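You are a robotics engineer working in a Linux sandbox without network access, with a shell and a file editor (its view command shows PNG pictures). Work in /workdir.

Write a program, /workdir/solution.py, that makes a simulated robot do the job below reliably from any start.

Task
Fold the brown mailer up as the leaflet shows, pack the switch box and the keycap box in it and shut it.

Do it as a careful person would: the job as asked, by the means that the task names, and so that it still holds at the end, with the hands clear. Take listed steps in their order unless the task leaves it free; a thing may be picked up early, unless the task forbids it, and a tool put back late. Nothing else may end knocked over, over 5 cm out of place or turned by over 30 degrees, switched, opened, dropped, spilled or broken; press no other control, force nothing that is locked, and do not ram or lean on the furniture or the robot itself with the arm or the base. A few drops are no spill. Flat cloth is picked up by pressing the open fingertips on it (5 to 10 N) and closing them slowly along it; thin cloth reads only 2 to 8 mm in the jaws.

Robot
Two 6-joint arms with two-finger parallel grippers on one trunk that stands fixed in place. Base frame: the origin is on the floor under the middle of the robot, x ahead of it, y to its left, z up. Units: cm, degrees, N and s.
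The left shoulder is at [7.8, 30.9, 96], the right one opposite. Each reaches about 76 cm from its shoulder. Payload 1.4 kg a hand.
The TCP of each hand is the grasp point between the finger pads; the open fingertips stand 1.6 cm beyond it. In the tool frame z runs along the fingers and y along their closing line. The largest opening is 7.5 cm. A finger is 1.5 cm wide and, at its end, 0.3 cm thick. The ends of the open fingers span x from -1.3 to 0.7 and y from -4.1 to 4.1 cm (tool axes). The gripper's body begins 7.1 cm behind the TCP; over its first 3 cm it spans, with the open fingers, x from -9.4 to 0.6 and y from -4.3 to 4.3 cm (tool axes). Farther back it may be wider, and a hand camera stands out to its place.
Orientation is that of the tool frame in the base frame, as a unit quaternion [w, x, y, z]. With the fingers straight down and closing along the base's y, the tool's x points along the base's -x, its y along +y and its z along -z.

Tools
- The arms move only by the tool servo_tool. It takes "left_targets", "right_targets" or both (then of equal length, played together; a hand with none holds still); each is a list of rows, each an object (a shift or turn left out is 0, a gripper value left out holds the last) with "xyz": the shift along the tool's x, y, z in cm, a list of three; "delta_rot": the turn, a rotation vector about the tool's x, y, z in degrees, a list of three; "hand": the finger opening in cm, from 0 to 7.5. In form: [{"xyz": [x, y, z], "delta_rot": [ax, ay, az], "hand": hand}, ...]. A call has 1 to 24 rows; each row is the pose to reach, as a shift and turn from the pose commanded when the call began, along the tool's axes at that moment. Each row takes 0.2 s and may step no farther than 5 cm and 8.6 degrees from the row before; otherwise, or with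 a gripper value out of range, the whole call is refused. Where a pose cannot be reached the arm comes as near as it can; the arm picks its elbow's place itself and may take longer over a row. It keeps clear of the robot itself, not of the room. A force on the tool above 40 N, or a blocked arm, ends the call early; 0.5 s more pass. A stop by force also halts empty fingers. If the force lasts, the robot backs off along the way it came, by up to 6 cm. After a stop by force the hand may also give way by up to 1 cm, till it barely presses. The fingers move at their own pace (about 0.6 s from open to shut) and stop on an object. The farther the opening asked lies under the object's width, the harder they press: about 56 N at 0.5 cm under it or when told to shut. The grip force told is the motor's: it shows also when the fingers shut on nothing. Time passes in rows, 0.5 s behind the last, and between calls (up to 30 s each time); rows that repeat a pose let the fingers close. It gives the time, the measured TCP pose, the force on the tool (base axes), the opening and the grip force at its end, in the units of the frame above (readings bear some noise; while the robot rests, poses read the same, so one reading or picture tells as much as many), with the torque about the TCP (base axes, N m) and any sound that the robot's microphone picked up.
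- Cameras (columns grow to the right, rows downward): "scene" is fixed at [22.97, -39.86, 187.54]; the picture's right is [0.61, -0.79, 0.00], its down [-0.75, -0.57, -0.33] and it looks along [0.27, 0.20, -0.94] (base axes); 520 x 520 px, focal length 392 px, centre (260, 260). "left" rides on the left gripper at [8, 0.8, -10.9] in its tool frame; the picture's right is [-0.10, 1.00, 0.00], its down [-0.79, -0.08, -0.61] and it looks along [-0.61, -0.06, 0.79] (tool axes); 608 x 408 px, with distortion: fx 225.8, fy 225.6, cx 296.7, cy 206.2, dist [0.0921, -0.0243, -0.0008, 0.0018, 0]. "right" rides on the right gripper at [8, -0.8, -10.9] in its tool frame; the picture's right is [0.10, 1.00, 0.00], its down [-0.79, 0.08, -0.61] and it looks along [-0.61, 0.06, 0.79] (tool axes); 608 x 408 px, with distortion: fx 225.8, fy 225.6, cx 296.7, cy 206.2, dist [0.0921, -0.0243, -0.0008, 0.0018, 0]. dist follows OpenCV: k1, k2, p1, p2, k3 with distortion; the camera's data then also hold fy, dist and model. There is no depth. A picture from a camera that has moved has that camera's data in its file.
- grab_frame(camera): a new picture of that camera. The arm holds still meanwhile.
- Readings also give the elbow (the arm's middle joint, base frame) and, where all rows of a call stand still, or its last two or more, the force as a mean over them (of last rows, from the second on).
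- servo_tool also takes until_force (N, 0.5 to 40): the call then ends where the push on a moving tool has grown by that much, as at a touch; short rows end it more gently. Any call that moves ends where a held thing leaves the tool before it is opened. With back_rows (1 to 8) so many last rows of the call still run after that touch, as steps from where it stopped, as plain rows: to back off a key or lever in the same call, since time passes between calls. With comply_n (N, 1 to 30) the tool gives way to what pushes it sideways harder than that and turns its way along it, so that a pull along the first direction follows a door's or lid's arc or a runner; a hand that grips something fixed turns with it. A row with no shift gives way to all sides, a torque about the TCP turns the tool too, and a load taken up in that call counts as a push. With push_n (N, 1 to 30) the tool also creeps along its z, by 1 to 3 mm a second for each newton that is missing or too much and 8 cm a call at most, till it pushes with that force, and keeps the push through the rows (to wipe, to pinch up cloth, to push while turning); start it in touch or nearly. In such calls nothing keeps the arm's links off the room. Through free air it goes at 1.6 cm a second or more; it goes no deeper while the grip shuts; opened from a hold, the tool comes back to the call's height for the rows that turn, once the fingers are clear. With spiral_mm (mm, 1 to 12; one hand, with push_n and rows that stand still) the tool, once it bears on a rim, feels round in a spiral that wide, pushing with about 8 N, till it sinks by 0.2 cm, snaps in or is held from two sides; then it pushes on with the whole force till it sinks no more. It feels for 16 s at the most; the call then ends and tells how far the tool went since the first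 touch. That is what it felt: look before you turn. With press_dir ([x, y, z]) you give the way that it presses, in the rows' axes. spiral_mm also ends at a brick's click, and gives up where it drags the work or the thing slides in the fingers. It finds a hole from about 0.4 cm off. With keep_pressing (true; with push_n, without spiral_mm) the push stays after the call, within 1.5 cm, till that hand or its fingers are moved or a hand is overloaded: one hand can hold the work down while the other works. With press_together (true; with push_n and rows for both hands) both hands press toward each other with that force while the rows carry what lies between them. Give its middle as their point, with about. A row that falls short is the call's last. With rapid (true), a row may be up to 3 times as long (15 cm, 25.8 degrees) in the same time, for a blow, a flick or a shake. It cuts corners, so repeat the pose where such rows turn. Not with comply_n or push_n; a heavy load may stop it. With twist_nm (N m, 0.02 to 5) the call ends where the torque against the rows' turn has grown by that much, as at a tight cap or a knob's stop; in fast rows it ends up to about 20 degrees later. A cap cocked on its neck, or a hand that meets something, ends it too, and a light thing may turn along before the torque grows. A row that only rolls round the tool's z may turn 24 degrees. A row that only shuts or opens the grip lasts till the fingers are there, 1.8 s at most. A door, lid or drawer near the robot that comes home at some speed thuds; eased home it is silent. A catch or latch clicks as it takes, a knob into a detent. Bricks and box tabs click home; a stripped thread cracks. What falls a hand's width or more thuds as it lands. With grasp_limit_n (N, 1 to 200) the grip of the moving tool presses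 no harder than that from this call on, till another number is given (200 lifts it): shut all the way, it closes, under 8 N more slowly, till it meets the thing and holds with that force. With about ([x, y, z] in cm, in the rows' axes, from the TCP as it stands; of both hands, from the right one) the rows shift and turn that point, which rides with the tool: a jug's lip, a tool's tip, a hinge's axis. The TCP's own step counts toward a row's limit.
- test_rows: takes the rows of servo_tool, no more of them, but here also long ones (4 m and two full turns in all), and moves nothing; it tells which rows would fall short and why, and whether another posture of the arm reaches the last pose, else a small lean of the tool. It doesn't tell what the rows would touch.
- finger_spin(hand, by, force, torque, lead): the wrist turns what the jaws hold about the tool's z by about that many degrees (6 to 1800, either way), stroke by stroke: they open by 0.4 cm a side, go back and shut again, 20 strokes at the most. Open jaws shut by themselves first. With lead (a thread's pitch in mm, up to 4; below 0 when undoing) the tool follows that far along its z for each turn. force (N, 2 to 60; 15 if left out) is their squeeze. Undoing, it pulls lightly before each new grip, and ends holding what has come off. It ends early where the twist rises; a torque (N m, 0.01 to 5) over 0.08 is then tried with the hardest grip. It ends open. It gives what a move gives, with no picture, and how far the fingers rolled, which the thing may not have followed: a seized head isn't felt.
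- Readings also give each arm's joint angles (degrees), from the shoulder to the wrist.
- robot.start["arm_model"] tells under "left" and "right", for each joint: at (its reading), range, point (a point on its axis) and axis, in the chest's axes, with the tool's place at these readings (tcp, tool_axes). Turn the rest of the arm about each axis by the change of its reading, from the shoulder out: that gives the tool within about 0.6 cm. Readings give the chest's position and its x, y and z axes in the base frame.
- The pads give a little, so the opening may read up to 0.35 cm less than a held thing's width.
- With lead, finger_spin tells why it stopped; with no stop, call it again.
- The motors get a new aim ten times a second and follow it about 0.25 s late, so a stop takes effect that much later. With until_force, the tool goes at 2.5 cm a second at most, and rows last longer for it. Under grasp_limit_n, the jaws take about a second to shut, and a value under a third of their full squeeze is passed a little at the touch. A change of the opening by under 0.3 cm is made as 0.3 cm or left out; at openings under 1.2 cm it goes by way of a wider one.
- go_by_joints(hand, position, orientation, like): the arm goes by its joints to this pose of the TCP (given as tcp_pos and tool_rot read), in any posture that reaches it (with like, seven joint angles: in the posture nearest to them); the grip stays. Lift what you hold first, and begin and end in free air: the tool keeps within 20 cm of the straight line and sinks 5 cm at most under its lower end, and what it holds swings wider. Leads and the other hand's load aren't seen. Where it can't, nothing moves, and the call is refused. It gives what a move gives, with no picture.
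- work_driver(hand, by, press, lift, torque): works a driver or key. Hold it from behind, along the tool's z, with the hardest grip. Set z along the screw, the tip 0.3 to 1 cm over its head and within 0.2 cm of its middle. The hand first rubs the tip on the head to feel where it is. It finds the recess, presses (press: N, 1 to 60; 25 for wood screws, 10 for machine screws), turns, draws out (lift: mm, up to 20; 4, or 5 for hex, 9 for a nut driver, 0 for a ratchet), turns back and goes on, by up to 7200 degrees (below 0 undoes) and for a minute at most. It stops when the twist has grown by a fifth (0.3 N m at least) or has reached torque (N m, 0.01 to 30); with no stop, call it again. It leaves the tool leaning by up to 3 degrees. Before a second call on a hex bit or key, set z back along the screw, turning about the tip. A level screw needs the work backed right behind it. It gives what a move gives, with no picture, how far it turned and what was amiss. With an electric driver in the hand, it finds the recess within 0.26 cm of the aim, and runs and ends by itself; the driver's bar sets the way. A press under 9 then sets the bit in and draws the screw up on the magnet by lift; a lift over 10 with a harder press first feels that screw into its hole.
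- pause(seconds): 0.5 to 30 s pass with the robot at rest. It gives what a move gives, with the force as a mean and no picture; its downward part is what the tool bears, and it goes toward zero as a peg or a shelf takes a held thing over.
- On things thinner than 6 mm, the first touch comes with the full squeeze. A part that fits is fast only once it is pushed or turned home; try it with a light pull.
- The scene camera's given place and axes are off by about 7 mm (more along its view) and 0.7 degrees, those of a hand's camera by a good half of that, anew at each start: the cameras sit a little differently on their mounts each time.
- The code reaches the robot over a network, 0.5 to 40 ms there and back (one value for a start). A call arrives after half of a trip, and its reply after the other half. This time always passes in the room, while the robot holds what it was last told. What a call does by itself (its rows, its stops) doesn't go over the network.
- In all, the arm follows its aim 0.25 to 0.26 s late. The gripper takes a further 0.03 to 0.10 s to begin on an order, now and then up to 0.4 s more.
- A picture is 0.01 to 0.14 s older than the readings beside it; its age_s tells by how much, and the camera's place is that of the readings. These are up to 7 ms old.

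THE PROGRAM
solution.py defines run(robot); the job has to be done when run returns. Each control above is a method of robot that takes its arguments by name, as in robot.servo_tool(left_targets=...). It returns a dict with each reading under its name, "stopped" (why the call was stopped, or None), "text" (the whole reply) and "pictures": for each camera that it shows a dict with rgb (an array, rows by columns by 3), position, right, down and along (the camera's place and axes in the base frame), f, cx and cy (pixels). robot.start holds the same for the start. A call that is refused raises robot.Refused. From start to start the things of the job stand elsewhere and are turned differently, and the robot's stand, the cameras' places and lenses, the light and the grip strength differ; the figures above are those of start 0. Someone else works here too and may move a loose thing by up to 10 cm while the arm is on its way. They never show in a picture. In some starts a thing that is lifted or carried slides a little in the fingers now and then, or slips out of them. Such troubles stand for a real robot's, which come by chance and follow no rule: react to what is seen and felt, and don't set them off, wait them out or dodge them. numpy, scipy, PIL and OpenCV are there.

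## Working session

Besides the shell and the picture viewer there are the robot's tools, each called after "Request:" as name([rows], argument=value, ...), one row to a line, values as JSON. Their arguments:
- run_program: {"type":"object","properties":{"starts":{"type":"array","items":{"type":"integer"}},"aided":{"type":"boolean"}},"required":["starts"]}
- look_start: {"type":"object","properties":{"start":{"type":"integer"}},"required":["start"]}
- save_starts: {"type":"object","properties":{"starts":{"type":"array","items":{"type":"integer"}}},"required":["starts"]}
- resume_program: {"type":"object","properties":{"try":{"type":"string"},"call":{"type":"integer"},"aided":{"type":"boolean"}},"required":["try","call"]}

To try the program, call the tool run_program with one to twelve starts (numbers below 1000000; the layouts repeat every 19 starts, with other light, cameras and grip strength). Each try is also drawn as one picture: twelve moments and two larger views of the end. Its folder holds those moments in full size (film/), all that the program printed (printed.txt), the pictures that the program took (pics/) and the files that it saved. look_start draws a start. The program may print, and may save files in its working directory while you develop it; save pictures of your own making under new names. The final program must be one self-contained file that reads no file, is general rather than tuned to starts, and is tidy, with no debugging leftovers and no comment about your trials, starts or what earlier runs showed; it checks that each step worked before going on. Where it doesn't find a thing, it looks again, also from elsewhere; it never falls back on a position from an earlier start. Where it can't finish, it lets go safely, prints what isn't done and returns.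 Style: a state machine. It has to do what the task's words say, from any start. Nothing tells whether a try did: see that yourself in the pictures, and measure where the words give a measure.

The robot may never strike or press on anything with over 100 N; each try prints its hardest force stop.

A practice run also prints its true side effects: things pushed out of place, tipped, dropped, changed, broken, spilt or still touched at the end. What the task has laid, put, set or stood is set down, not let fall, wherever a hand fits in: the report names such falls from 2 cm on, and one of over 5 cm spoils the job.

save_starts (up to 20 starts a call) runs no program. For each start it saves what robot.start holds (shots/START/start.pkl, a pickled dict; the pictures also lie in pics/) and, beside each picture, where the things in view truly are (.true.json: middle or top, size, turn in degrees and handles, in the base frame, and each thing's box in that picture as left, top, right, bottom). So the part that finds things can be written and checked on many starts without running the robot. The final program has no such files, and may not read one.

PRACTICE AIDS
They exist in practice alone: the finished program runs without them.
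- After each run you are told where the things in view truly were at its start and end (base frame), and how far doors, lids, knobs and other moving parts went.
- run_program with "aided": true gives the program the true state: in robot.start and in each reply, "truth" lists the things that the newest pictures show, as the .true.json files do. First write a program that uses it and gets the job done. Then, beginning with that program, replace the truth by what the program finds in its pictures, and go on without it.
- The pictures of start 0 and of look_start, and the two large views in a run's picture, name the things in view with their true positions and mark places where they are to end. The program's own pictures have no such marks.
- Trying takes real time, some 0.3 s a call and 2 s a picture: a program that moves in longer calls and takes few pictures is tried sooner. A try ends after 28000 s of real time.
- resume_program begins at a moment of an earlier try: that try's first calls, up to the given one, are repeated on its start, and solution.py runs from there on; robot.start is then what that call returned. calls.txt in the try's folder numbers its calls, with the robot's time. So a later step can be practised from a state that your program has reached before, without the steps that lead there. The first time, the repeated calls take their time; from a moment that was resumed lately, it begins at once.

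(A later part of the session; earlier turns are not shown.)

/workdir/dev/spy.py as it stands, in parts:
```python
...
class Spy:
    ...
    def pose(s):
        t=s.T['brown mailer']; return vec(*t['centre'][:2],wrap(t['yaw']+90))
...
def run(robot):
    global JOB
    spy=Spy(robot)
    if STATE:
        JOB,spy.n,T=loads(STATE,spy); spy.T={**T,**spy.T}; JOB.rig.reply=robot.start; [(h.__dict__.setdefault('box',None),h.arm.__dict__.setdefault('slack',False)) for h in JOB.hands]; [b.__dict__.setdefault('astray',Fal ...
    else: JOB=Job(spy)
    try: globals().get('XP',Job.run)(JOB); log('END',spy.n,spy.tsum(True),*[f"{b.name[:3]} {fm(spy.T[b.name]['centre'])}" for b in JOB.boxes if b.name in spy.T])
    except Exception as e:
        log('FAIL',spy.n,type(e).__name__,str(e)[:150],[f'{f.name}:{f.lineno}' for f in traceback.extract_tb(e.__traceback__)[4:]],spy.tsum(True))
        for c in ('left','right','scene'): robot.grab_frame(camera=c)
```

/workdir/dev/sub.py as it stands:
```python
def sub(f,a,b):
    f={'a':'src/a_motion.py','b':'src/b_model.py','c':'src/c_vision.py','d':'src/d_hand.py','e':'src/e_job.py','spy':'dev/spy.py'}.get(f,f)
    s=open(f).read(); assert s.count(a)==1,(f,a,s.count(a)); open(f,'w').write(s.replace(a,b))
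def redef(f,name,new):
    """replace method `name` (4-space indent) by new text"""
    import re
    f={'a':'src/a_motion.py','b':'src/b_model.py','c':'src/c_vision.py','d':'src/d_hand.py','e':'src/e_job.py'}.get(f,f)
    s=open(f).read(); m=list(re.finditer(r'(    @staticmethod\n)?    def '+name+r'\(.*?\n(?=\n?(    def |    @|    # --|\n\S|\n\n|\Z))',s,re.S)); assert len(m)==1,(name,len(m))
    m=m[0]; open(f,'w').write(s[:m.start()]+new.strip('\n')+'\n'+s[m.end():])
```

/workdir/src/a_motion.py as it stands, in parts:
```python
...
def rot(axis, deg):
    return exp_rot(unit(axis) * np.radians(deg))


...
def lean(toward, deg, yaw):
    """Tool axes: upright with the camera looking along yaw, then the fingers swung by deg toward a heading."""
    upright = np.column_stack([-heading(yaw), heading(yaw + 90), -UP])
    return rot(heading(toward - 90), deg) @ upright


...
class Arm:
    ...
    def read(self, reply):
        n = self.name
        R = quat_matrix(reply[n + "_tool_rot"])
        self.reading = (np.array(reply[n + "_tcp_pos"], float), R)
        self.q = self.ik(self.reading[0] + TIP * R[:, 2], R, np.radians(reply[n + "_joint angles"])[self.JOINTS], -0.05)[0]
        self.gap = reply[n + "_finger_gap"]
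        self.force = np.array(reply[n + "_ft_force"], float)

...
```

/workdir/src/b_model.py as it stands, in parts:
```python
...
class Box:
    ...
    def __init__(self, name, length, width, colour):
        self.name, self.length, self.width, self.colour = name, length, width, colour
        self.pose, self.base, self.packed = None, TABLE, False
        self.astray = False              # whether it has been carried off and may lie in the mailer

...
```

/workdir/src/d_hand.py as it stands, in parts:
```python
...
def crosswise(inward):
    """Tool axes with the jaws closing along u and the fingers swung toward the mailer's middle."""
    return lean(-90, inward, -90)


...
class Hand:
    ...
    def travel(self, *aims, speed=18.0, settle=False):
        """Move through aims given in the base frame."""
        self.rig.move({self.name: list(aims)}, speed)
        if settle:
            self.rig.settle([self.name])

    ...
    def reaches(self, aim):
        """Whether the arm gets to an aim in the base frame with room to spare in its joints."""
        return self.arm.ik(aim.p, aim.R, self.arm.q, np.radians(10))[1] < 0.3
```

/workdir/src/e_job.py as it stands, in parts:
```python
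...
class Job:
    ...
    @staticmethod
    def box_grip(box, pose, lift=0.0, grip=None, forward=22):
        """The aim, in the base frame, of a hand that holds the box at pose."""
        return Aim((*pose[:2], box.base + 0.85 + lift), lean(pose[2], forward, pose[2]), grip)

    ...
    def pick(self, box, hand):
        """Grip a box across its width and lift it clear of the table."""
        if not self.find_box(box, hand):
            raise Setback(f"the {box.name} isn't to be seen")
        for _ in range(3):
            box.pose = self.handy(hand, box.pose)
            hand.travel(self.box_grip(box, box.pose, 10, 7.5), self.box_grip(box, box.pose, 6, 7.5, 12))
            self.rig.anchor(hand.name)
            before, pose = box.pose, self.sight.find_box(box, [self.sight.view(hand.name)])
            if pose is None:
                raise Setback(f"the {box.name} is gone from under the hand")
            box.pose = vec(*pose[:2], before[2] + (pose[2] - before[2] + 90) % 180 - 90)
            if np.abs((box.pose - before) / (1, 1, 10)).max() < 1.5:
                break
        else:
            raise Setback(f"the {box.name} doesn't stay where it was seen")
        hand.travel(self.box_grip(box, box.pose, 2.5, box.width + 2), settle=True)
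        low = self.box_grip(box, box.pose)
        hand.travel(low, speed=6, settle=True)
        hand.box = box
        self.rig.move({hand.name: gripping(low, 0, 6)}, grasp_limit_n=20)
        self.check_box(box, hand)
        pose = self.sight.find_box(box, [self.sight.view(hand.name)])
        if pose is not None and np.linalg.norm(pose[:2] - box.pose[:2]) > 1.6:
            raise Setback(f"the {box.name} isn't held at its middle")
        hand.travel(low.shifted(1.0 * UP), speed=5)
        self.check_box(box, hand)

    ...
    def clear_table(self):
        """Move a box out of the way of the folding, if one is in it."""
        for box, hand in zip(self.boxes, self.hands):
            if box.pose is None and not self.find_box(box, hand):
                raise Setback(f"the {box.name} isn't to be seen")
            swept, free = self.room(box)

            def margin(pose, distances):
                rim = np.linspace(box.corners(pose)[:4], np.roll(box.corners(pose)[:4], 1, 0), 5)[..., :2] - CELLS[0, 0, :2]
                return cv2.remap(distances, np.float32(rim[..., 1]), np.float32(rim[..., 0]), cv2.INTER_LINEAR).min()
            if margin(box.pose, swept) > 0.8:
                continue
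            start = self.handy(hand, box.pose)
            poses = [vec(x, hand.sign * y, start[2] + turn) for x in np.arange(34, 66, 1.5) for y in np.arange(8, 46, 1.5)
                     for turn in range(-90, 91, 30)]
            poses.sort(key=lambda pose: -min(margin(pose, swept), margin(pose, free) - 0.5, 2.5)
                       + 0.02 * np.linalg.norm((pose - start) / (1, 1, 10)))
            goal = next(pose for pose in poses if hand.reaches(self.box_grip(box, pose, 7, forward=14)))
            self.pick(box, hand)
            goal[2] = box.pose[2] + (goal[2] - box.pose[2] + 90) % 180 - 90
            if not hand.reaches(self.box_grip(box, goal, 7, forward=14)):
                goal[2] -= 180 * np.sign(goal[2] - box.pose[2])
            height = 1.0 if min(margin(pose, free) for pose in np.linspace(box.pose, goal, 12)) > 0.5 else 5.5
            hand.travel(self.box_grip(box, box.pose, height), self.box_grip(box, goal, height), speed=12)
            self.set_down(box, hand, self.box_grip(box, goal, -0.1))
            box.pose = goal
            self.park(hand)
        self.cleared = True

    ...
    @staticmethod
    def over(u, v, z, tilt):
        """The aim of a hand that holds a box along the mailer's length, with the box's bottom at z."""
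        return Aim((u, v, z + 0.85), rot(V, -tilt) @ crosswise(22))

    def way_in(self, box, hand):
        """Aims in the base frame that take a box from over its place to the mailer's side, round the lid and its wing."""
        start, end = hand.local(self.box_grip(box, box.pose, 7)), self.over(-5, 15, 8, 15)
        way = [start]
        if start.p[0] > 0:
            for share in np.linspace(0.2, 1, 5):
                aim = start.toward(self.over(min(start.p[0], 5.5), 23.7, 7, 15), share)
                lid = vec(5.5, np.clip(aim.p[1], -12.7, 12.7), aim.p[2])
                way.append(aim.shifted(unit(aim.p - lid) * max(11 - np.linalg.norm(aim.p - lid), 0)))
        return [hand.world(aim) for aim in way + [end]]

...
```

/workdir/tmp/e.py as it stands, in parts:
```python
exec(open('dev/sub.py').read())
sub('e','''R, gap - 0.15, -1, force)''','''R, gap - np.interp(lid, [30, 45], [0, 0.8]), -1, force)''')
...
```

```bash
cd /workdir; cat > tmp/ed.py <<'EOF'
exec(open('dev/sub.py').read())
sub('e','''            hand.travel(self.box_grip(box, box.pose, 10, 7.5), self.box_grip(box, box.pose, 6, 7.5, 12))
''','''            box.lean = 22 if hand.reaches(self.box_grip(box, box.pose, 3, lean_by=22)) else 36
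            hand.travel(self.box_grip(box, box.pose, 10, 7.5), self.box_grip(box, box.pose, 6, 7.5))
''')
sub('e','''    def box_grip(box, pose, lift=0.0, grip=None, forward=22):''','''    def box_grip(box, pose, lift=0.0, grip=None, lean_by=None):''')
sub('e','lean(pose[2], forward, pose[2]), grip)','lean(pose[2], lean_by or box.lean, pose[2]), grip)')
s=open('src/e_job.py').read()
s=s.replace('7, forward=14)','7, lean_by=14)').replace('self.over(','self.over(box, ')
s=s.replace('def over(u, v, z, tilt):','def over(box, u, v, z, tilt):').replace('rot(V, -tilt) @ crosswise(22))','rot(V, -tilt) @ crosswise(box.lean))')
open('src/e_job.py','w').write(s)
sub('b','''        self.astray = False ''','''        self.lean = 22                   # how far the fingers that hold it lean along its length
        self.astray = False ''')
sub('spy',"[b.__dict__.setdefault('astray',False) for b in JOB.boxes];","[(b.__dict__.setdefault('astray',False),b.__dict__.setdefault('lean',22)) for b in JOB.boxes];")
EOF
python3 tmp/ed.py; dev/mk 1 ""; for i in 1 2 12 15; do python3 dev/mock3.py $i >/dev/null; echo $i $(sed -n '/== pack 0/,/== bend_flap/p' tmp/mock/log.txt | grep -v -E "^==|carry|box " | head -8 | cut -c1-80); done; grep -h "  box" runs/095*/log.txt | head -40 | tr '\n' ' '; dev/mk 0 ""
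```

```text
1
2 pick:1034 r:shirt=0.7 pick:1036 r:shirt=0.1
12 pick:1036 r:shirt=0.5
15 pick:1036 r:shirt=0.7
  box 30 swi d-0.4,0.2,0.8   box 30 key d-0.1,-0.3,1.5   box 32 swi d-0.5,-0.1,-3.0   box 35 swi d-0.6,0.3,-0.5   box 30 swi d0.3,-0.0,-3.5   box 30 key d-0.5,-0.5,-0.5   box 32 swi d0.2,-0.2,-1.0   box 35 swi d0.1,-0.3,-1.0   box 30 swi d-0.0,0.2,-0.2   box 30 key d-0.7,-0.5,-1.2   box 239 swi d-0.2,-0.2,-1.5   box 242 swi d-0.1,-0.3,-0.2   box 290 key d-1.1,-0.1,0.0   box 293 key d-1.2,-0.4,0.0   box 30 swi d2.3,-0.9,2.5   box 30 key d0.9,-1.4,-1.8   box 32 key d0.6,-1.2,-3.0   box 35 key d0.6,-1.3,-1.8   box 272 swi d1.7,-1.0,-3.8   box 275 swi d2.3,-1.1,-2.5   box 321 key d0.4,-1.0,-1.5   box 324 key d0.4,-0.9,-1.5   box 30 swi d0.9,-1.9,-1.8   box 30 key d-1.2,-1.8,-3.0   box 32 swi d0.8,-2.1,-1.8   box 35 swi d0.8,-2.0,-3.0   box 50 key d-1.4,-1.5,-1.8   box 53 key d-1.4,-1.7,-1.8   box 265 swi d1.0,-2.0,-2.8   box 268 swi d1.2,-2.3,-4.0   box 310 swi d1.0,-2.1,-0.5   box 313 swi d1.2,-2.4,-3.0   box 30 swi d0.1,0.2,-1.8   box 30 key d-0.3,-0.4,-1.2   box 32 swi d-0.1,-0.2,0.8   box 35 swi d-0.0,-0.3,-0.5   box 48 key d-0.7,-0.3,-1.2   box 51 key d-0.7,-0.3,0.0   box 331 swi d0.1,0.0,0.5   box 334 swi d0.1,-0.3,-0.8 
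```

Request:
run_program(starts=[1,3,4,7,8,15], aided=true)

```text
start 1: the program ran to its end; ended at 811 s after 483 calls; force stops 0; side effects: none; picture: runs/106_start1/film.png
truly, at the start (base frame, cm): brown mailer middle [41.5, 15.3, 74.1], turned -64.0 degrees; switch box middle [41.6, 42.0, 74.8], turned -6.0 degrees; brown mailer inside top [41.9, 15.5, 74.3], turned -64.0 degrees; keycap box middle [43.0, -14.0, 74.8], turned 79.0 degrees; brown mailer left inner wall middle [33.7, 31.7, 74.1], turned to -0.0 degrees (shut 90.0, open 0.0); brown mailer left wall top middle [35.0, 28.8, 74.1], turned to -0.0 degrees (shut 90.0, open 0.0); brown mailer left outer wall middle [36.4, 25.9, 74.1], turned to -0.0 degrees (shut 90.0, open 0.0); brown mailer left back ear middle [44.0, 28.4, 74.1], turned to 0.0 degrees (shut 90.0, open 0.0); brown mailer left front ear middle [29.7, 21.6, 74.1], turned to -0.0 degrees (shut 90.0, open 0.0); brown mailer left lid wing middle [51.7, 31.1, 74.1], turned to 0.0 degrees (shut 90.0, open 0.0); folded teal t-shirt middle [51.4, -37.6, 76.9], turned -89.0 degrees; brown mailer back wall middle [48.8, 18.8, 74.1], turned to -0.0 degrees (shut 90.0, open 0.0); folded black t-shirt middle [53.1, -37.1, 74.9], turned -91.0 degrees; brown mailer front wall middle [34.3, 11.9, 74.1], turned to 0.0 degrees (shut 90.0, open 0.0); brown mailer lid middle [55.9, 22.2, 74.1], turned to -0.0 degrees (shut 90.0, open 0.0); screen spray middle [39.0, 60.6, 79.5], turned -90.0 degrees
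truly, at the end (base frame, cm): brown mailer middle [47.1, 5.6, 74.1], turned -89.0 degrees; folded teal t-shirt middle [51.4, -37.6, 76.9], turned -89.0 degrees; folded black t-shirt middle [53.1, -37.1, 74.9], turned -91.0 degrees; brown mailer left wall top middle [46.9, 14.1, 80.0], turned to 79.1 degrees (shut 90.0, open 0.0); brown mailer left front ear middle [44.0, 14.0, 76.9], turned to 89.5 degrees (shut 90.0, open 0.0); brown mailer left outer wall middle [46.9, 14.4, 77.1], turned to 89.6 degrees (shut 90.0, open 0.0); brown mailer left inner wall middle [46.9, 13.7, 77.3], turned to 100.0 degrees (shut 90.0, open 0.0); brown mailer left lid wing middle [47.0, 12.9, 77.6], turned to 100.4 degrees (shut 90.0, open 0.0); screen spray middle [39.0, 60.6, 79.5], turned -90.0 degrees; brown mailer front wall middle [41.9, 5.5, 77.0], turned to 89.2 degrees (shut 90.0, open 0.0); brown mailer tuck flap middle [42.2, 5.5, 76.9], turned to 88.2 degrees (shut 90.0, open 0.0); brown mailer lid middle [47.1, 5.6, 79.7], turned to 91.4 degrees (shut 90.0, open 0.0); putty pot middle [47.5, 63.3, 76.9], turned -90.0 degrees; brown mailer right wall top middle [47.3, -2.9, 80.0], turned to 77.4 degrees (shut 90.0, open 0.0); brown mailer back wall middle [52.2, 5.7, 77.1], turned to 91.3 degrees (shut 90.0, open 0.0); brown mailer right outer wall middle [47.3, -3.3, 77.1], turned to 89.7 degrees (shut 90.0, open 0.0)
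truly, parts that move: brown mailer left inner wall turns from 90 (shut) to 0 (open) degrees: -0 at the start, -0 to 110.7 on the way, 100 at the end; brown mailer left wall top turns from 90 (shut) to 0 (open) degrees: -0 at the start, -0 to 91.1 on the way, 79.1 at the end; brown mailer left outer wall turns from 90 (shut) to 0 (open) degrees: -0 at the start, -0 to 90.4 on the way, 89.6 at the end; brown mailer left back ear turns from 90 (shut) to 0 (open) degrees: 0 at the start, -23.3 to 149.7 on the way, 89.5 at the end; brown mailer left front ear turns from 90 (shut) to 0 (open) degrees: -0 at the start, -14.5 to 169.4 on the way, 89.5 at the end; brown mailer left lid wing turns from 90 (shut) to 0 (open) degrees: 0 at the start, -32.5 to 172 on the way, 100.4 at the end; brown mailer back wall turns from 90 (shut) to 0 (open) degrees: -0 at the start, -0 to 145.3 on the way, 91.3 at the end; brown mailer front wall turns from 90 (shut) to 0 (open) degrees: 0 at the start, 0 to 142.4 on the way, 89.2 at the end
Done: the mailer is folded, packed and shut.

start 3: the program ran to its end; ended at 978 s after 620 calls; force stops 2, the hardest at 40 N; side effects: none; picture: runs/106_start3/film.png
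truly, at the start (base frame, cm): brown mailer middle [41.4, -9.5, 74.1], turned -67.0 degrees; switch box middle [32.0, 27.0, 74.8], turned 64.0 degrees; brown mailer inside top [41.8, -9.3, 74.3], turned -67.0 degrees; keycap box middle [36.8, -28.8, 74.8], turned 11.0 degrees; brown mailer right front ear middle [38.3, -22.4, 74.1], turned to -0.0 degrees (shut 90.0, open 0.0); brown mailer front wall middle [34.0, -12.6, 74.1], turned to 0.0 degrees (shut 90.0, open 0.0); brown mailer left inner wall middle [34.4, 7.3, 74.1], turned to -0.0 degrees (shut 90.0, open 0.0); brown mailer left wall top middle [35.6, 4.4, 74.1], turned to -0.0 degrees (shut 90.0, open 0.0); brown mailer left front ear middle [29.9, -2.6, 74.1], turned to -0.0 degrees (shut 90.0, open 0.0); brown mailer left outer wall middle [36.8, 1.4, 74.1], turned to -0.0 degrees (shut 90.0, open 0.0); brown mailer right outer wall middle [46.0, -20.3, 74.1], turned to -0.0 degrees (shut 90.0, open 0.0); brown mailer right wall top middle [47.2, -23.3, 74.1], turned to -0.0 degrees (shut 90.0, open 0.0); brown mailer right inner wall middle [48.4, -26.2, 74.1], turned to -0.0 degrees (shut 90.0, open 0.0); brown mailer left back ear middle [44.5, 3.5, 74.1], turned to 0.0 degrees (shut 90.0, open 0.0); brown mailer right back ear middle [52.9, -16.3, 74.1], turned to 0.0 degrees (shut 90.0, open 0.0); brown mailer back wall middle [48.8, -6.3, 74.1], turned to -0.0 degrees (shut 90.0, open 0.0)
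truly, at the end (base frame, cm): brown mailer middle [46.3, 0.1, 74.1], turned -91.0 degrees; screen spray middle [34.0, 45.6, 79.5], turned -90.0 degrees; air blower middle [33.5, 52.3, 79.8], turned -90.0 degrees; folded teal t-shirt middle [46.4, -52.6, 76.9], turned -89.0 degrees; folded black t-shirt middle [48.1, -52.1, 74.9], turned -91.0 degrees; cleaning caddy middle [43.3, 52.8, 75.2], turned -90.0 degrees; brown mailer left wall top middle [46.5, 8.6, 80.0], turned to 79.5 degrees (shut 90.0, open 0.0); brown mailer left front ear middle [43.6, 8.7, 76.9], turned to 89.5 degrees (shut 90.0, open 0.0); brown mailer left outer wall middle [46.5, 8.9, 77.1], turned to 89.6 degrees (shut 90.0, open 0.0); brown mailer right wall top middle [46.1, -8.4, 80.0], turned to 79.2 degrees (shut 90.0, open 0.0); brown mailer left inner wall middle [46.5, 8.2, 77.3], turned to 99.6 degrees (shut 90.0, open 0.0); brown mailer left lid wing middle [46.6, 7.4, 77.6], turned to 100.4 degrees (shut 90.0, open 0.0); brown mailer right outer wall middle [46.1, -8.8, 77.1], turned to 89.6 degrees (shut 90.0, open 0.0); brown mailer right inner wall middle [46.1, -8.1, 77.3], turned to 100.0 degrees (shut 90.0, open 0.0); brown mailer front wall middle [41.1, 0.2, 77.0], turned to 89.1 degrees (shut 90.0, open 0.0); brown mailer lid middle [46.4, 0.1, 79.7], turned to 91.4 degrees (shut 90.0, open 0.0)
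truly, parts that move: brown mailer right front ear turns from 90 (shut) to 0 (open) degrees: -0 at the start, -14.6 to 129.8 on the way, 89.4 at the end; brown mailer front wall turns from 90 (shut) to 0 (open) degrees: 0 at the start, 0 to 143.5 on the way, 89.1 at the end; brown mailer left inner wall turns from 90 (shut) to 0 (open) degrees: -0 at the start, -0 to 110.8 on the way, 99.6 at the end; brown mailer left wall top turns from 90 (shut) to 0 (open) degrees: -0 at the start, -0.1 to 86.4 on the way, 79.5 at the end; brown mailer left front ear turns from 90 (shut) to 0 (open) degrees: -0 at the start, -17.9 to 168.7 on the way, 89.5 at the end; brown mailer left outer wall turns from 90 (shut) to 0 (open) degrees: -0 at the start, -0 to 90 on the way, 89.6 at the end; brown mailer right outer wall turns from 90 (shut) to 0 (open) degrees: -0 at the start, -0 to 90.3 on the way, 89.6 at the end; brown mailer right wall top turns from 90 (shut) to 0 (open) degrees: -0 at the start, -0 to 92.5 on the way, 79.2 at the end
clear_table: the keycap box isn't in the jaws
fold_side: stopped in row 8 (right hand): the force on the tool passed its limit at 40 N (the readings are from after the stop); the commanded pose is now the measured one
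fold_side: stopped in row 4 (right hand): the force on the tool passed its limit at 40 N (the readings are from after the stop); the commanded pose is now the measured one
pack: stopped in row 6 (left hand): the held thing left the tool; the commanded pose is now the measured one
Done: the mailer is folded, packed and shut.

start 4: the program ran to its end; ended at 820 s after 510 calls; force stops 0; side effects: none; picture: runs/106_start4/film.png
truly, at the start (base frame, cm): brown mailer middle [43.6, -2.8, 74.1], turned -94.0 degrees; switch box middle [50.5, 25.8, 74.8], turned -172.0 degrees; brown mailer inside top [44.0, -2.8, 74.3], turned -94.0 degrees; keycap box middle [44.3, -28.6, 74.8], turned 38.0 degrees; brown mailer right front ear middle [35.0, -12.9, 74.1], turned to -0.0 degrees (shut 90.0, open 0.0); brown mailer right inner wall middle [42.3, -20.9, 74.1], turned to -0.0 degrees (shut 90.0, open 0.0); brown mailer right wall top middle [42.5, -17.7, 74.1], turned to -0.0 degrees (shut 90.0, open 0.0); brown mailer right outer wall middle [42.8, -14.5, 74.1], turned to -0.0 degrees (shut 90.0, open 0.0); screen spray middle [44.0, 45.6, 79.5], turned -90.0 degrees; brown mailer right back ear middle [50.7, -14.1, 74.1], turned to 0.0 degrees (shut 90.0, open 0.0); brown mailer front wall middle [35.6, -2.2, 74.1], turned to 0.0 degrees (shut 90.0, open 0.0); air blower middle [43.5, 52.3, 79.8], turned -90.0 degrees; red lens brush middle [43.0, 58.8, 78.8], turned -90.0 degrees; brown mailer back wall middle [51.6, -3.4, 74.1], turned to -0.0 degrees (shut 90.0, open 0.0); brown mailer right lid wing middle [58.8, -13.7, 74.1], turned to 0.0 degrees (shut 90.0, open 0.0); putty pot middle [52.5, 48.3, 76.9], turned -90.0 degrees
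truly, at the end (base frame, cm): brown mailer middle [47.5, 2.0, 74.1], turned -86.0 degrees; brown mailer left wall top middle [47.0, 10.5, 80.0], turned to 81.1 degrees (shut 90.0, open 0.0); brown mailer left front ear middle [44.0, 10.3, 76.9], turned to 89.5 degrees (shut 90.0, open 0.0); brown mailer right wall top middle [48.1, -6.5, 80.0], turned to 81.1 degrees (shut 90.0, open 0.0); folded teal t-shirt middle [56.4, -52.6, 76.9], turned -89.0 degrees; brown mailer left outer wall middle [47.0, 10.9, 77.1], turned to 89.6 degrees (shut 90.0, open 0.0); brown mailer left inner wall middle [47.0, 10.2, 77.2], turned to 98.1 degrees (shut 90.0, open 0.0); brown mailer right outer wall middle [48.1, -6.8, 77.1], turned to 89.6 degrees (shut 90.0, open 0.0); folded black t-shirt middle [58.1, -52.1, 74.9], turned -91.0 degrees; brown mailer left lid wing middle [47.2, 9.3, 77.6], turned to 100.8 degrees (shut 90.0, open 0.0); brown mailer right inner wall middle [48.1, -6.1, 77.2], turned to 98.1 degrees (shut 90.0, open 0.0); cleaning caddy middle [53.3, 52.8, 75.2], turned -90.0 degrees; brown mailer front wall middle [42.4, 1.7, 77.0], turned to 89.2 degrees (shut 90.0, open 0.0); brown mailer tuck flap middle [42.7, 1.7, 76.9], turned to 88.2 degrees (shut 90.0, open 0.0); brown mailer lid middle [47.6, 2.0, 79.7], turned to 91.4 degrees (shut 90.0, open 0.0); brown mailer back wall middle [52.6, 2.4, 77.1], turned to 91.3 degrees (shut 90.0, open 0.0)
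truly, parts that move: brown mailer right front ear turns from 90 (shut) to 0 (open) degrees: -0 at the start, -13.7 to 167.7 on the way, 89.5 at the end; brown mailer right inner wall turns from 90 (shut) to 0 (open) degrees: -0 at the start, -0 to 98.6 on the way, 98.1 at the end; brown mailer right wall top turns from 90 (shut) to 0 (open) degrees: -0 at the start, -0 to 91.1 on the way, 81.1 at the end; brown mailer right outer wall turns from 90 (shut) to 0 (open) degrees: -0 at the start, -0.1 to 90.4 on the way, 89.6 at the end; brown mailer right back ear turns from 90 (shut) to 0 (open) degrees: 0 at the start, -24 to 146.9 on the way, 89.5 at the end; brown mailer front wall turns from 90 (shut) to 0 (open) degrees: 0 at the start, 0 to 143 on the way, 89.2 at the end; brown mailer back wall turns from 90 (shut) to 0 (open) degrees: -0 at the start, -0 to 145.2 on the way, 91.3 at the end; brown mailer right lid wing turns from 90 (shut) to 0 (open) degrees: 0 at the start, -1.1 to 172 on the way, 100.5 at the end
clear_table: the switch box isn't in the jaws
Done: the mailer is folded, packed and shut.

start 7: the program ran to its end; ended at 851 s after 513 calls; force stops 2, the hardest at 40 N; side effects: none; picture: runs/106_start7/film.png
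truly, at the start (base frame, cm): brown mailer middle [44.6, 8.9, 74.1], turned -105.0 degrees; switch box middle [38.7, 35.5, 74.8], turned 1.0 degrees; brown mailer inside top [45.0, 8.8, 74.3], turned -105.0 degrees; keycap box middle [37.2, -21.1, 74.8], turned 3.0 degrees; brown mailer right front ear middle [34.1, 0.7, 74.1], turned to -0.0 degrees (shut 90.0, open 0.0); brown mailer right inner wall middle [39.7, -8.5, 74.1], turned to -0.0 degrees (shut 90.0, open 0.0); brown mailer right wall top middle [40.6, -5.5, 74.1], turned to -0.0 degrees (shut 90.0, open 0.0); brown mailer right outer wall middle [41.4, -2.4, 74.1], turned to -0.0 degrees (shut 90.0, open 0.0); brown mailer front wall middle [36.9, 11.1, 74.1], turned to 0.0 degrees (shut 90.0, open 0.0); brown mailer left front ear middle [39.8, 21.4, 74.1], turned to -0.0 degrees (shut 90.0, open 0.0); brown mailer right back ear middle [49.3, -3.5, 74.1], turned to 0.0 degrees (shut 90.0, open 0.0); brown mailer left outer wall middle [47.7, 20.3, 74.1], turned to -0.0 degrees (shut 90.0, open 0.0); brown mailer left wall top middle [48.6, 23.4, 74.1], turned to -0.0 degrees (shut 90.0, open 0.0); brown mailer left inner wall middle [49.4, 26.4, 74.1], turned to -0.0 degrees (shut 90.0, open 0.0); brown mailer back wall middle [52.4, 6.8, 74.1], turned to -0.0 degrees (shut 90.0, open 0.0); brown mailer right lid wing middle [57.4, -4.8, 74.1], turned to 0.0 degrees (shut 90.0, open 0.0)
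truly, at the end (base frame, cm): brown mailer middle [47.7, 1.2, 74.1], turned -93.0 degrees; folded teal t-shirt middle [51.4, -42.6, 76.9], turned -89.0 degrees; screen spray middle [39.0, 55.6, 79.5], turned -90.0 degrees; folded black t-shirt middle [53.1, -42.1, 74.9], turned -91.0 degrees; brown mailer left wall top middle [48.2, 9.7, 80.0], turned to 79.8 degrees (shut 90.0, open 0.0); brown mailer left front ear middle [45.2, 9.8, 76.9], turned to 89.5 degrees (shut 90.0, open 0.0); putty pot middle [47.5, 58.3, 76.9], turned -90.0 degrees; brown mailer left outer wall middle [48.2, 10.0, 77.1], turned to 89.6 degrees (shut 90.0, open 0.0); air blower middle [38.5, 62.3, 79.8], turned -90.0 degrees; brown mailer left inner wall middle [48.1, 9.3, 77.3], turned to 99.4 degrees (shut 90.0, open 0.0); brown mailer left lid wing middle [48.2, 8.5, 77.6], turned to 100.7 degrees (shut 90.0, open 0.0); brown mailer right wall top middle [47.3, -7.3, 80.0], turned to 76.0 degrees (shut 90.0, open 0.0); brown mailer right outer wall middle [47.3, -7.7, 77.1], turned to 89.7 degrees (shut 90.0, open 0.0); brown mailer right inner wall middle [47.3, -7.0, 77.3], turned to 103.1 degrees (shut 90.0, open 0.0); brown mailer front wall middle [42.6, 1.4, 77.0], turned to 89.2 degrees (shut 90.0, open 0.0); brown mailer tuck flap middle [42.9, 1.4, 76.9], turned to 88.1 degrees (shut 90.0, open 0.0)
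truly, parts that move: brown mailer right front ear turns from 90 (shut) to 0 (open) degrees: -0 at the start, -13 to 169.2 on the way, 89.5 at the end; brown mailer right inner wall turns from 90 (shut) to 0 (open) degrees: -0 at the start, -0 to 108.6 on the way, 103.1 at the end; brown mailer right wall top turns from 90 (shut) to 0 (open) degrees: -0 at the start, -0 to 85.6 on the way, 76 at the end; brown mailer right outer wall turns from 90 (shut) to 0 (open) degrees: -0 at the start, -0 to 90.4 on the way, 89.7 at the end; brown mailer front wall turns from 90 (shut) to 0 (open) degrees: 0 at the start, 0 to 142.7 on the way, 89.2 at the end; brown mailer left front ear turns from 90 (shut) to 0 (open) degrees: -0 at the start, -15.1 to 168.9 on the way, 89.5 at the end; brown mailer right back ear turns from 90 (shut) to 0 (open) degrees: 0 at the start, -24.4 to 156.1 on the way, 89.5 at the end; brown mailer left outer wall turns from 90 (shut) to 0 (open) degrees: -0 at the start, -0 to 89.9 on the way, 89.6 at the end
lift_front: stopped in row 4 (left hand): the force on the tool passed its limit at 40 N (the readings are from after the stop); the commanded pose is now the measured one
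lift_front: stopped in row 4 (left hand): the force on the tool passed its limit at 40 N (the readings are from after the stop); the commanded pose is now the measured one
Done: the mailer is folded, packed and shut.

start 8: the program ran to its end; ended at 813 s after 504 calls; force stops 0; side effects: none; picture: runs/106_start8/film.png
truly, at the start (base frame, cm): brown mailer middle [48.2, -2.8, 74.1], turned -76.0 degrees; switch box middle [53.2, 27.2, 74.8], turned 153.0 degrees; brown mailer inside top [48.6, -2.7, 74.3], turned -76.0 degrees; keycap box middle [52.0, -28.7, 74.8], turned -35.0 degrees; brown mailer right front ear middle [43.1, -15.1, 74.1], turned to -0.0 degrees (shut 90.0, open 0.0); brown mailer right wall top middle [51.8, -17.4, 74.1], turned to -0.0 degrees (shut 90.0, open 0.0); brown mailer right inner wall middle [52.5, -20.5, 74.1], turned to -0.0 degrees (shut 90.0, open 0.0); brown mailer right outer wall middle [51.0, -14.3, 74.1], turned to -0.0 degrees (shut 90.0, open 0.0); screen spray middle [44.0, 45.6, 79.5], turned -90.0 degrees; brown mailer front wall middle [40.5, -4.7, 74.1], turned to 0.0 degrees (shut 90.0, open 0.0); air blower middle [43.5, 52.3, 79.8], turned -90.0 degrees; red lens brush middle [43.0, 58.8, 78.8], turned -90.0 degrees; brown mailer right back ear middle [58.5, -11.4, 74.1], turned to 0.0 degrees (shut 90.0, open 0.0); putty pot middle [52.5, 48.3, 76.9], turned -90.0 degrees; brown mailer left front ear middle [38.0, 5.7, 74.1], turned to -0.0 degrees (shut 90.0, open 0.0); brown mailer back wall middle [56.1, -0.9, 74.1], turned to -0.0 degrees (shut 90.0, open 0.0)
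truly, at the end (base frame, cm): brown mailer middle [46.8, 0.5, 74.1], turned -87.0 degrees; screen spray middle [44.0, 45.6, 79.5], turned -90.0 degrees; air blower middle [43.5, 52.3, 79.8], turned -90.0 degrees; putty pot middle [52.5, 48.3, 76.9], turned -90.0 degrees; red lens brush middle [43.0, 58.8, 78.8], turned -90.0 degrees; brown mailer left wall top middle [46.4, 9.0, 80.0], turned to 83.4 degrees (shut 90.0, open 0.0); brown mailer right wall top middle [47.3, -8.0, 80.0], turned to 75.2 degrees (shut 90.0, open 0.0); brown mailer left front ear middle [43.5, 8.9, 76.9], turned to 89.5 degrees (shut 90.0, open 0.0); lens fluid bottle middle [53.0, 55.3, 77.4], turned -90.0 degrees; brown mailer left outer wall middle [46.4, 9.4, 77.1], turned to 89.6 degrees (shut 90.0, open 0.0); folded teal t-shirt middle [56.4, -52.6, 76.9], turned -89.0 degrees; brown mailer left inner wall middle [46.4, 8.7, 77.2], turned to 95.8 degrees (shut 90.0, open 0.0); brown mailer right outer wall middle [47.3, -8.3, 77.1], turned to 89.7 degrees (shut 90.0, open 0.0); brown mailer left lid wing middle [46.6, 7.8, 77.6], turned to 100.7 degrees (shut 90.0, open 0.0); brown mailer right inner wall middle [47.2, -7.6, 77.3], turned to 103.8 degrees (shut 90.0, open 0.0); folded black t-shirt middle [58.1, -52.1, 74.9], turned -91.0 degrees
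truly, parts that move: brown mailer right front ear turns from 90 (shut) to 0 (open) degrees: -0 at the start, -13.4 to 153.8 on the way, 89.5 at the end; brown mailer right wall top turns from 90 (shut) to 0 (open) degrees: -0 at the start, -0 to 86.6 on the way, 75.2 at the end; brown mailer right inner wall turns from 90 (shut) to 0 (open) degrees: -0 at the start, -0 to 108 on the way, 103.8 at the end; brown mailer right outer wall turns from 90 (shut) to 0 (open) degrees: -0 at the start, -0 to 90.4 on the way, 89.7 at the end; brown mailer front wall turns from 90 (shut) to 0 (open) degrees: 0 at the start, 0 to 142.9 on the way, 89.2 at the end; brown mailer right back ear turns from 90 (shut) to 0 (open) degrees: 0 at the start, -24 to 149.2 on the way, 89.5 at the end; brown mailer left front ear turns from 90 (shut) to 0 (open) degrees: -0 at the start, -16.1 to 169.7 on the way, 89.5 at the end; brown mailer back wall turns from 90 (shut) to 0 (open) degrees: -0 at the start, -0 to 145.2 on the way, 91.3 at the end
Done: the mailer is folded, packed and shut.

start 15: the program ran to its end; ended at 889 s after 541 calls; force stops 1, the hardest at 40 N; side effects: none; picture: runs/106_start15/film.png
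truly, at the start (base frame, cm): brown mailer middle [45.6, 4.4, 74.1], turned -4.0 degrees; switch box middle [41.8, 37.8, 74.8], turned -115.0 degrees; brown mailer inside top [45.6, 4.8, 74.3], turned -4.0 degrees; keycap box middle [40.2, -19.6, 74.8], turned 4.0 degrees; brown mailer left back ear middle [35.4, 13.0, 74.1], turned to 0.0 degrees (shut 90.0, open 0.0); brown mailer left lid wing middle [36.9, 21.0, 74.1], turned to 0.0 degrees (shut 90.0, open 0.0); brown mailer left inner wall middle [27.5, 5.6, 74.1], turned to -0.0 degrees (shut 90.0, open 0.0); brown mailer left wall top middle [30.6, 5.4, 74.1], turned to -0.0 degrees (shut 90.0, open 0.0); brown mailer left outer wall middle [33.9, 5.2, 74.1], turned to -0.0 degrees (shut 90.0, open 0.0); brown mailer back wall middle [46.1, 12.5, 74.1], turned to -0.0 degrees (shut 90.0, open 0.0); brown mailer lid middle [46.6, 20.4, 74.1], turned to -0.0 degrees (shut 90.0, open 0.0); brown mailer left front ear middle [34.4, -2.7, 74.1], turned to -0.0 degrees (shut 90.0, open 0.0); brown mailer tuck flap middle [47.1, 27.9, 74.1], turned to -0.0 degrees (shut 90.0, open 0.0); folded teal t-shirt middle [51.4, -42.6, 76.9], turned -89.0 degrees; folded black t-shirt middle [53.1, -42.1, 74.9], turned -91.0 degrees; brown mailer front wall middle [45.1, -3.6, 74.1], turned to 0.0 degrees (shut 90.0, open 0.0)
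truly, at the end (base frame, cm): brown mailer middle [46.5, 1.0, 74.1], turned -90.0 degrees; folded teal t-shirt middle [51.4, -42.6, 76.9], turned -89.0 degrees; folded black t-shirt middle [53.1, -42.1, 74.9], turned -91.0 degrees; putty pot middle [47.5, 58.3, 76.9], turned -90.0 degrees; brown mailer right wall top middle [46.5, -7.6, 80.0], turned to 77.7 degrees (shut 90.0, open 0.0); brown mailer left wall top middle [46.6, 9.5, 80.0], turned to 83.3 degrees (shut 90.0, open 0.0); brown mailer left front ear middle [43.6, 9.5, 76.9], turned to 89.5 degrees (shut 90.0, open 0.0); brown mailer right outer wall middle [46.5, -7.9, 77.1], turned to 89.7 degrees (shut 90.0, open 0.0); brown mailer left outer wall middle [46.6, 9.8, 77.1], turned to 89.6 degrees (shut 90.0, open 0.0); brown mailer right inner wall middle [46.5, -7.2, 77.3], turned to 101.5 degrees (shut 90.0, open 0.0); brown mailer left inner wall middle [46.6, 9.1, 77.2], turned to 95.9 degrees (shut 90.0, open 0.0); brown mailer left lid wing middle [46.7, 8.3, 77.6], turned to 100.6 degrees (shut 90.0, open 0.0); lens fluid bottle middle [48.0, 65.3, 77.4], turned -90.0 degrees; brown mailer front wall middle [41.3, 1.0, 77.0], turned to 89.2 degrees (shut 90.0, open 0.0); brown mailer tuck flap middle [41.6, 1.0, 76.9], turned to 88.2 degrees (shut 90.0, open 0.0); cleaning caddy middle [48.3, 62.8, 75.2], turned -90.0 degrees
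truly, parts that move: brown mailer left back ear turns from 90 (shut) to 0 (open) degrees: 0 at the start, -23.5 to 152.3 on the way, 89.5 at the end; brown mailer left lid wing turns from 90 (shut) to 0 (open) degrees: 0 at the start, -44.8 to 172 on the way, 100.6 at the end; brown mailer left inner wall turns from 90 (shut) to 0 (open) degrees: -0 at the start, -0 to 105.6 on the way, 95.9 at the end; brown mailer left wall top turns from 90 (shut) to 0 (open) degrees: -0 at the start, -0.1 to 92.4 on the way, 83.3 at the end; brown mailer left outer wall turns from 90 (shut) to 0 (open) degrees: -0 at the start, -0 to 89.8 on the way, 89.6 at the end; brown mailer back wall turns from 90 (shut) to 0 (open) degrees: -0 at the start, -0.1 to 145.3 on the way, 91.3 at the end; brown mailer lid turns from 90 (shut) to 0 (open) degrees: -0 at the start, -1.6 to 91.4 on the way, 91.4 at the end; brown mailer left front ear turns from 90 (shut) to 0 (open) degrees: -0 at the start, -16.3 to 169.1 on the way, 89.5 at the end
clear_table: the switch box isn't in the jaws
fold_side: stopped in row 5 (right hand): the force on the tool passed its limit at 40 N (the readings are from after the stop); the commanded pose is now the measured one
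Done: the mailer is folded, packed and shut.
```

```bash
cd /workdir; dev/lg 106 700 | sed -E 's/stopped in row ([0-9]+) \((l|r)[a-z]+ hand\): the/\2\1/g'; grep "  box" runs/106_start{3,4}/log.txt | cut -d' ' -f4- | tr '\n' ';'
```

```text
106_start1 su@0 ca@3 clta@30 pl@47 lifr@58 fofr@82 foba@99 foea0@132 foea1@161 fosi1@191 fosi0@221 pa0@250 pa1@285 befl@333 sefl@364 bewi1@378 sqwi1@387 bewi0@407 sqwi0@424 sh@444 <483 Done: the mailer is folded, packed and shut.> END 483 M47.1,5.6,1 be+=90 T=88 F=89 fe+=90 i+=100 L=91 o+=90 w+=100 swi 47.2,5.5,75.1 key 47.3,5.6,76.8
106_start15 su@0 ca@3 clta@30 <41 clear_table: the switch box isn't in the jaws> re@41 clta@50 pl@82 pl@92 lifr@106 fofr@131 foba@149 foea0@179 foea1@207 fosi1@237 <255 fold_side: r5 force on the tool pa> re@255 fosi1@266 fosi0@287 pa0@309 pa1@348 befl@391 sefl@417 !433q0.40d0.8,9.7,-6.1 bewi1@433 sqwi1@442 bewi0@464 sqwi0@481 sh@500 <541 Done: the mailer is folded, packed and shut.> END 541 M46.5,1.0,0 fe+=90 fe-=90 i+=96 i-=102 o+=90 o-=90 swi 46.4,0.9,75.2 key 46.6,1.0,76.8
106_start3 su@0 ca@3 clta@30 <41 clear_table: the keycap box isn't in the jaws> re@41 clta@50 pl@67 lifr@81 fofr@120 foba@138 foea0@174 foea1@202 foea1@231 fosi1@243 <277 fold_side: r8 force on the tool pa> re@277 fosi0@288 <295 fold_side: r4 force on the tool pa> re@295 fosi0@304 pa0@349 <376 pack: l6 held thing left the tool; > re@376 pa0@385 pa1@421 befl@472 sefl@504 bewi1@518 sqwi1@528 bewi0@547 sqwi0@564 sh@584 <620 Done: the mailer is folded, packed and shut.> END 620 M46.3,0.1,-1 fe+=90 i+=100 o+=90 swi 46.5,0.2,75.1 key 46.1,0.1,76.8
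106_start4 su@0 ca@3 clta@30 <41 clear_table: the switch box isn't in the jaws> re@41 clta@50 pl@86 lifr@97 fofr@125 foba@145 foea0@174 foea1@202 fosi1@231 fosi0@251 pa0@277 pa1@316 befl@363 sefl@390 bewi1@405 sqwi1@417 bewi0@436 sqwi0@454 sh@474 <510 Done: the mailer is folded, packed and shut.> END 510 M47.5,2.0,4 fe+=90 fe-=90 i+=98 i-=98 o+=90 o-=90 w+=101 w-=100 swi 47.5,2.0,75.1 key 47.6,1.8,76.8
106_start7 su@0 ca@3 clta@30 pl@46 lifr@57 <77 lift_front: l4 force on the tool pas> re@77 lifr@88 <99 lift_front: l4 force on the tool pas> re@99 lifr@110 fofr@129 foba@147 foea0@179 foea1@207 fosi1@236 fosi0@261 pa0@284 pa1@321 befl@369 sefl@393 bewi1@409 sqwi1@418 bewi0@437 sqwi0@456 sh@474 <513 Done: the mailer is folded, packed and shut.> END 513 M47.7,1.2,-3 be+=90 fe+=90 fe-=90 i+=99 o+=90 w+=101 swi 47.9,1.0,75.1 key 48.0,0.9,76.8
106_start8 su@0 ca@3 clta@30 pl@64 lifr@78 fofr@104 foba@124 foea0@154 foea1@183 fosi1@212 fosi0@234 pa0@258 pa1@298 befl@352 sefl@380 bewi1@395 sqwi1@405 bewi0@428 sqwi0@445 sh@465 <504 Done: the mailer is folded, packed and shut.> END 504 M46.8,0.5,3 fe+=90 fe-=90 i+=96 o+=90 swi 47.0,0.2,75.1 key 47.1,0.6,76.8
30 swi d-0.7,0.8,2.2;30 key d1.0,0.4,0.2;32 key d0.5,0.6,1.5;35 key d0.7,0.3,1.5;52 key d0.7,0.2,2.0;55 key d0.6,0.2,2.0;60 key None;364 swi d-1.2,0.1,1.0;367 swi d-1.5,0.2,3.5;374 swi d-1.4,0.3,1.2;390 swi None;393 swi d-0.9,0.1,0.8;396 swi d-1.3,0.3,2.0;403 swi d-1.4,0.3,2.0;420 swi d0.5,0.1,1.8;446 key d0.5,0.4,2.5;449 key d0.7,0.3,2.5;455 key None;471 key d0.6,0.9,2.2;30 swi d1.0,-1.9,-1.8;30 key d-1.2,-1.8,-1.8;32 swi d0.8,-2.1,-3.0;35 swi d0.9,-2.1,-1.8;52 swi d1.1,-2.3,-2.0;55 swi d1.0,-2.0,-2.0;59 swi d1.0,-3.4,-22.0;70 key d-1.4,-1.5,-1.8;73 key d-1.3,-1.8,-3.0;79 key None;295 swi d1.1,-2.0,-1.8;298 swi d1.1,-2.1,-1.8;302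 swi d1.2,-1.0,17.0;315 swi d0.2,-1.9,-2.5;340 key d-1.7,-1.7,-1.8;343 key d-1.7,-1.8,-3.0;347 key None;362 key d0.4,-1.1,-3.5;
```

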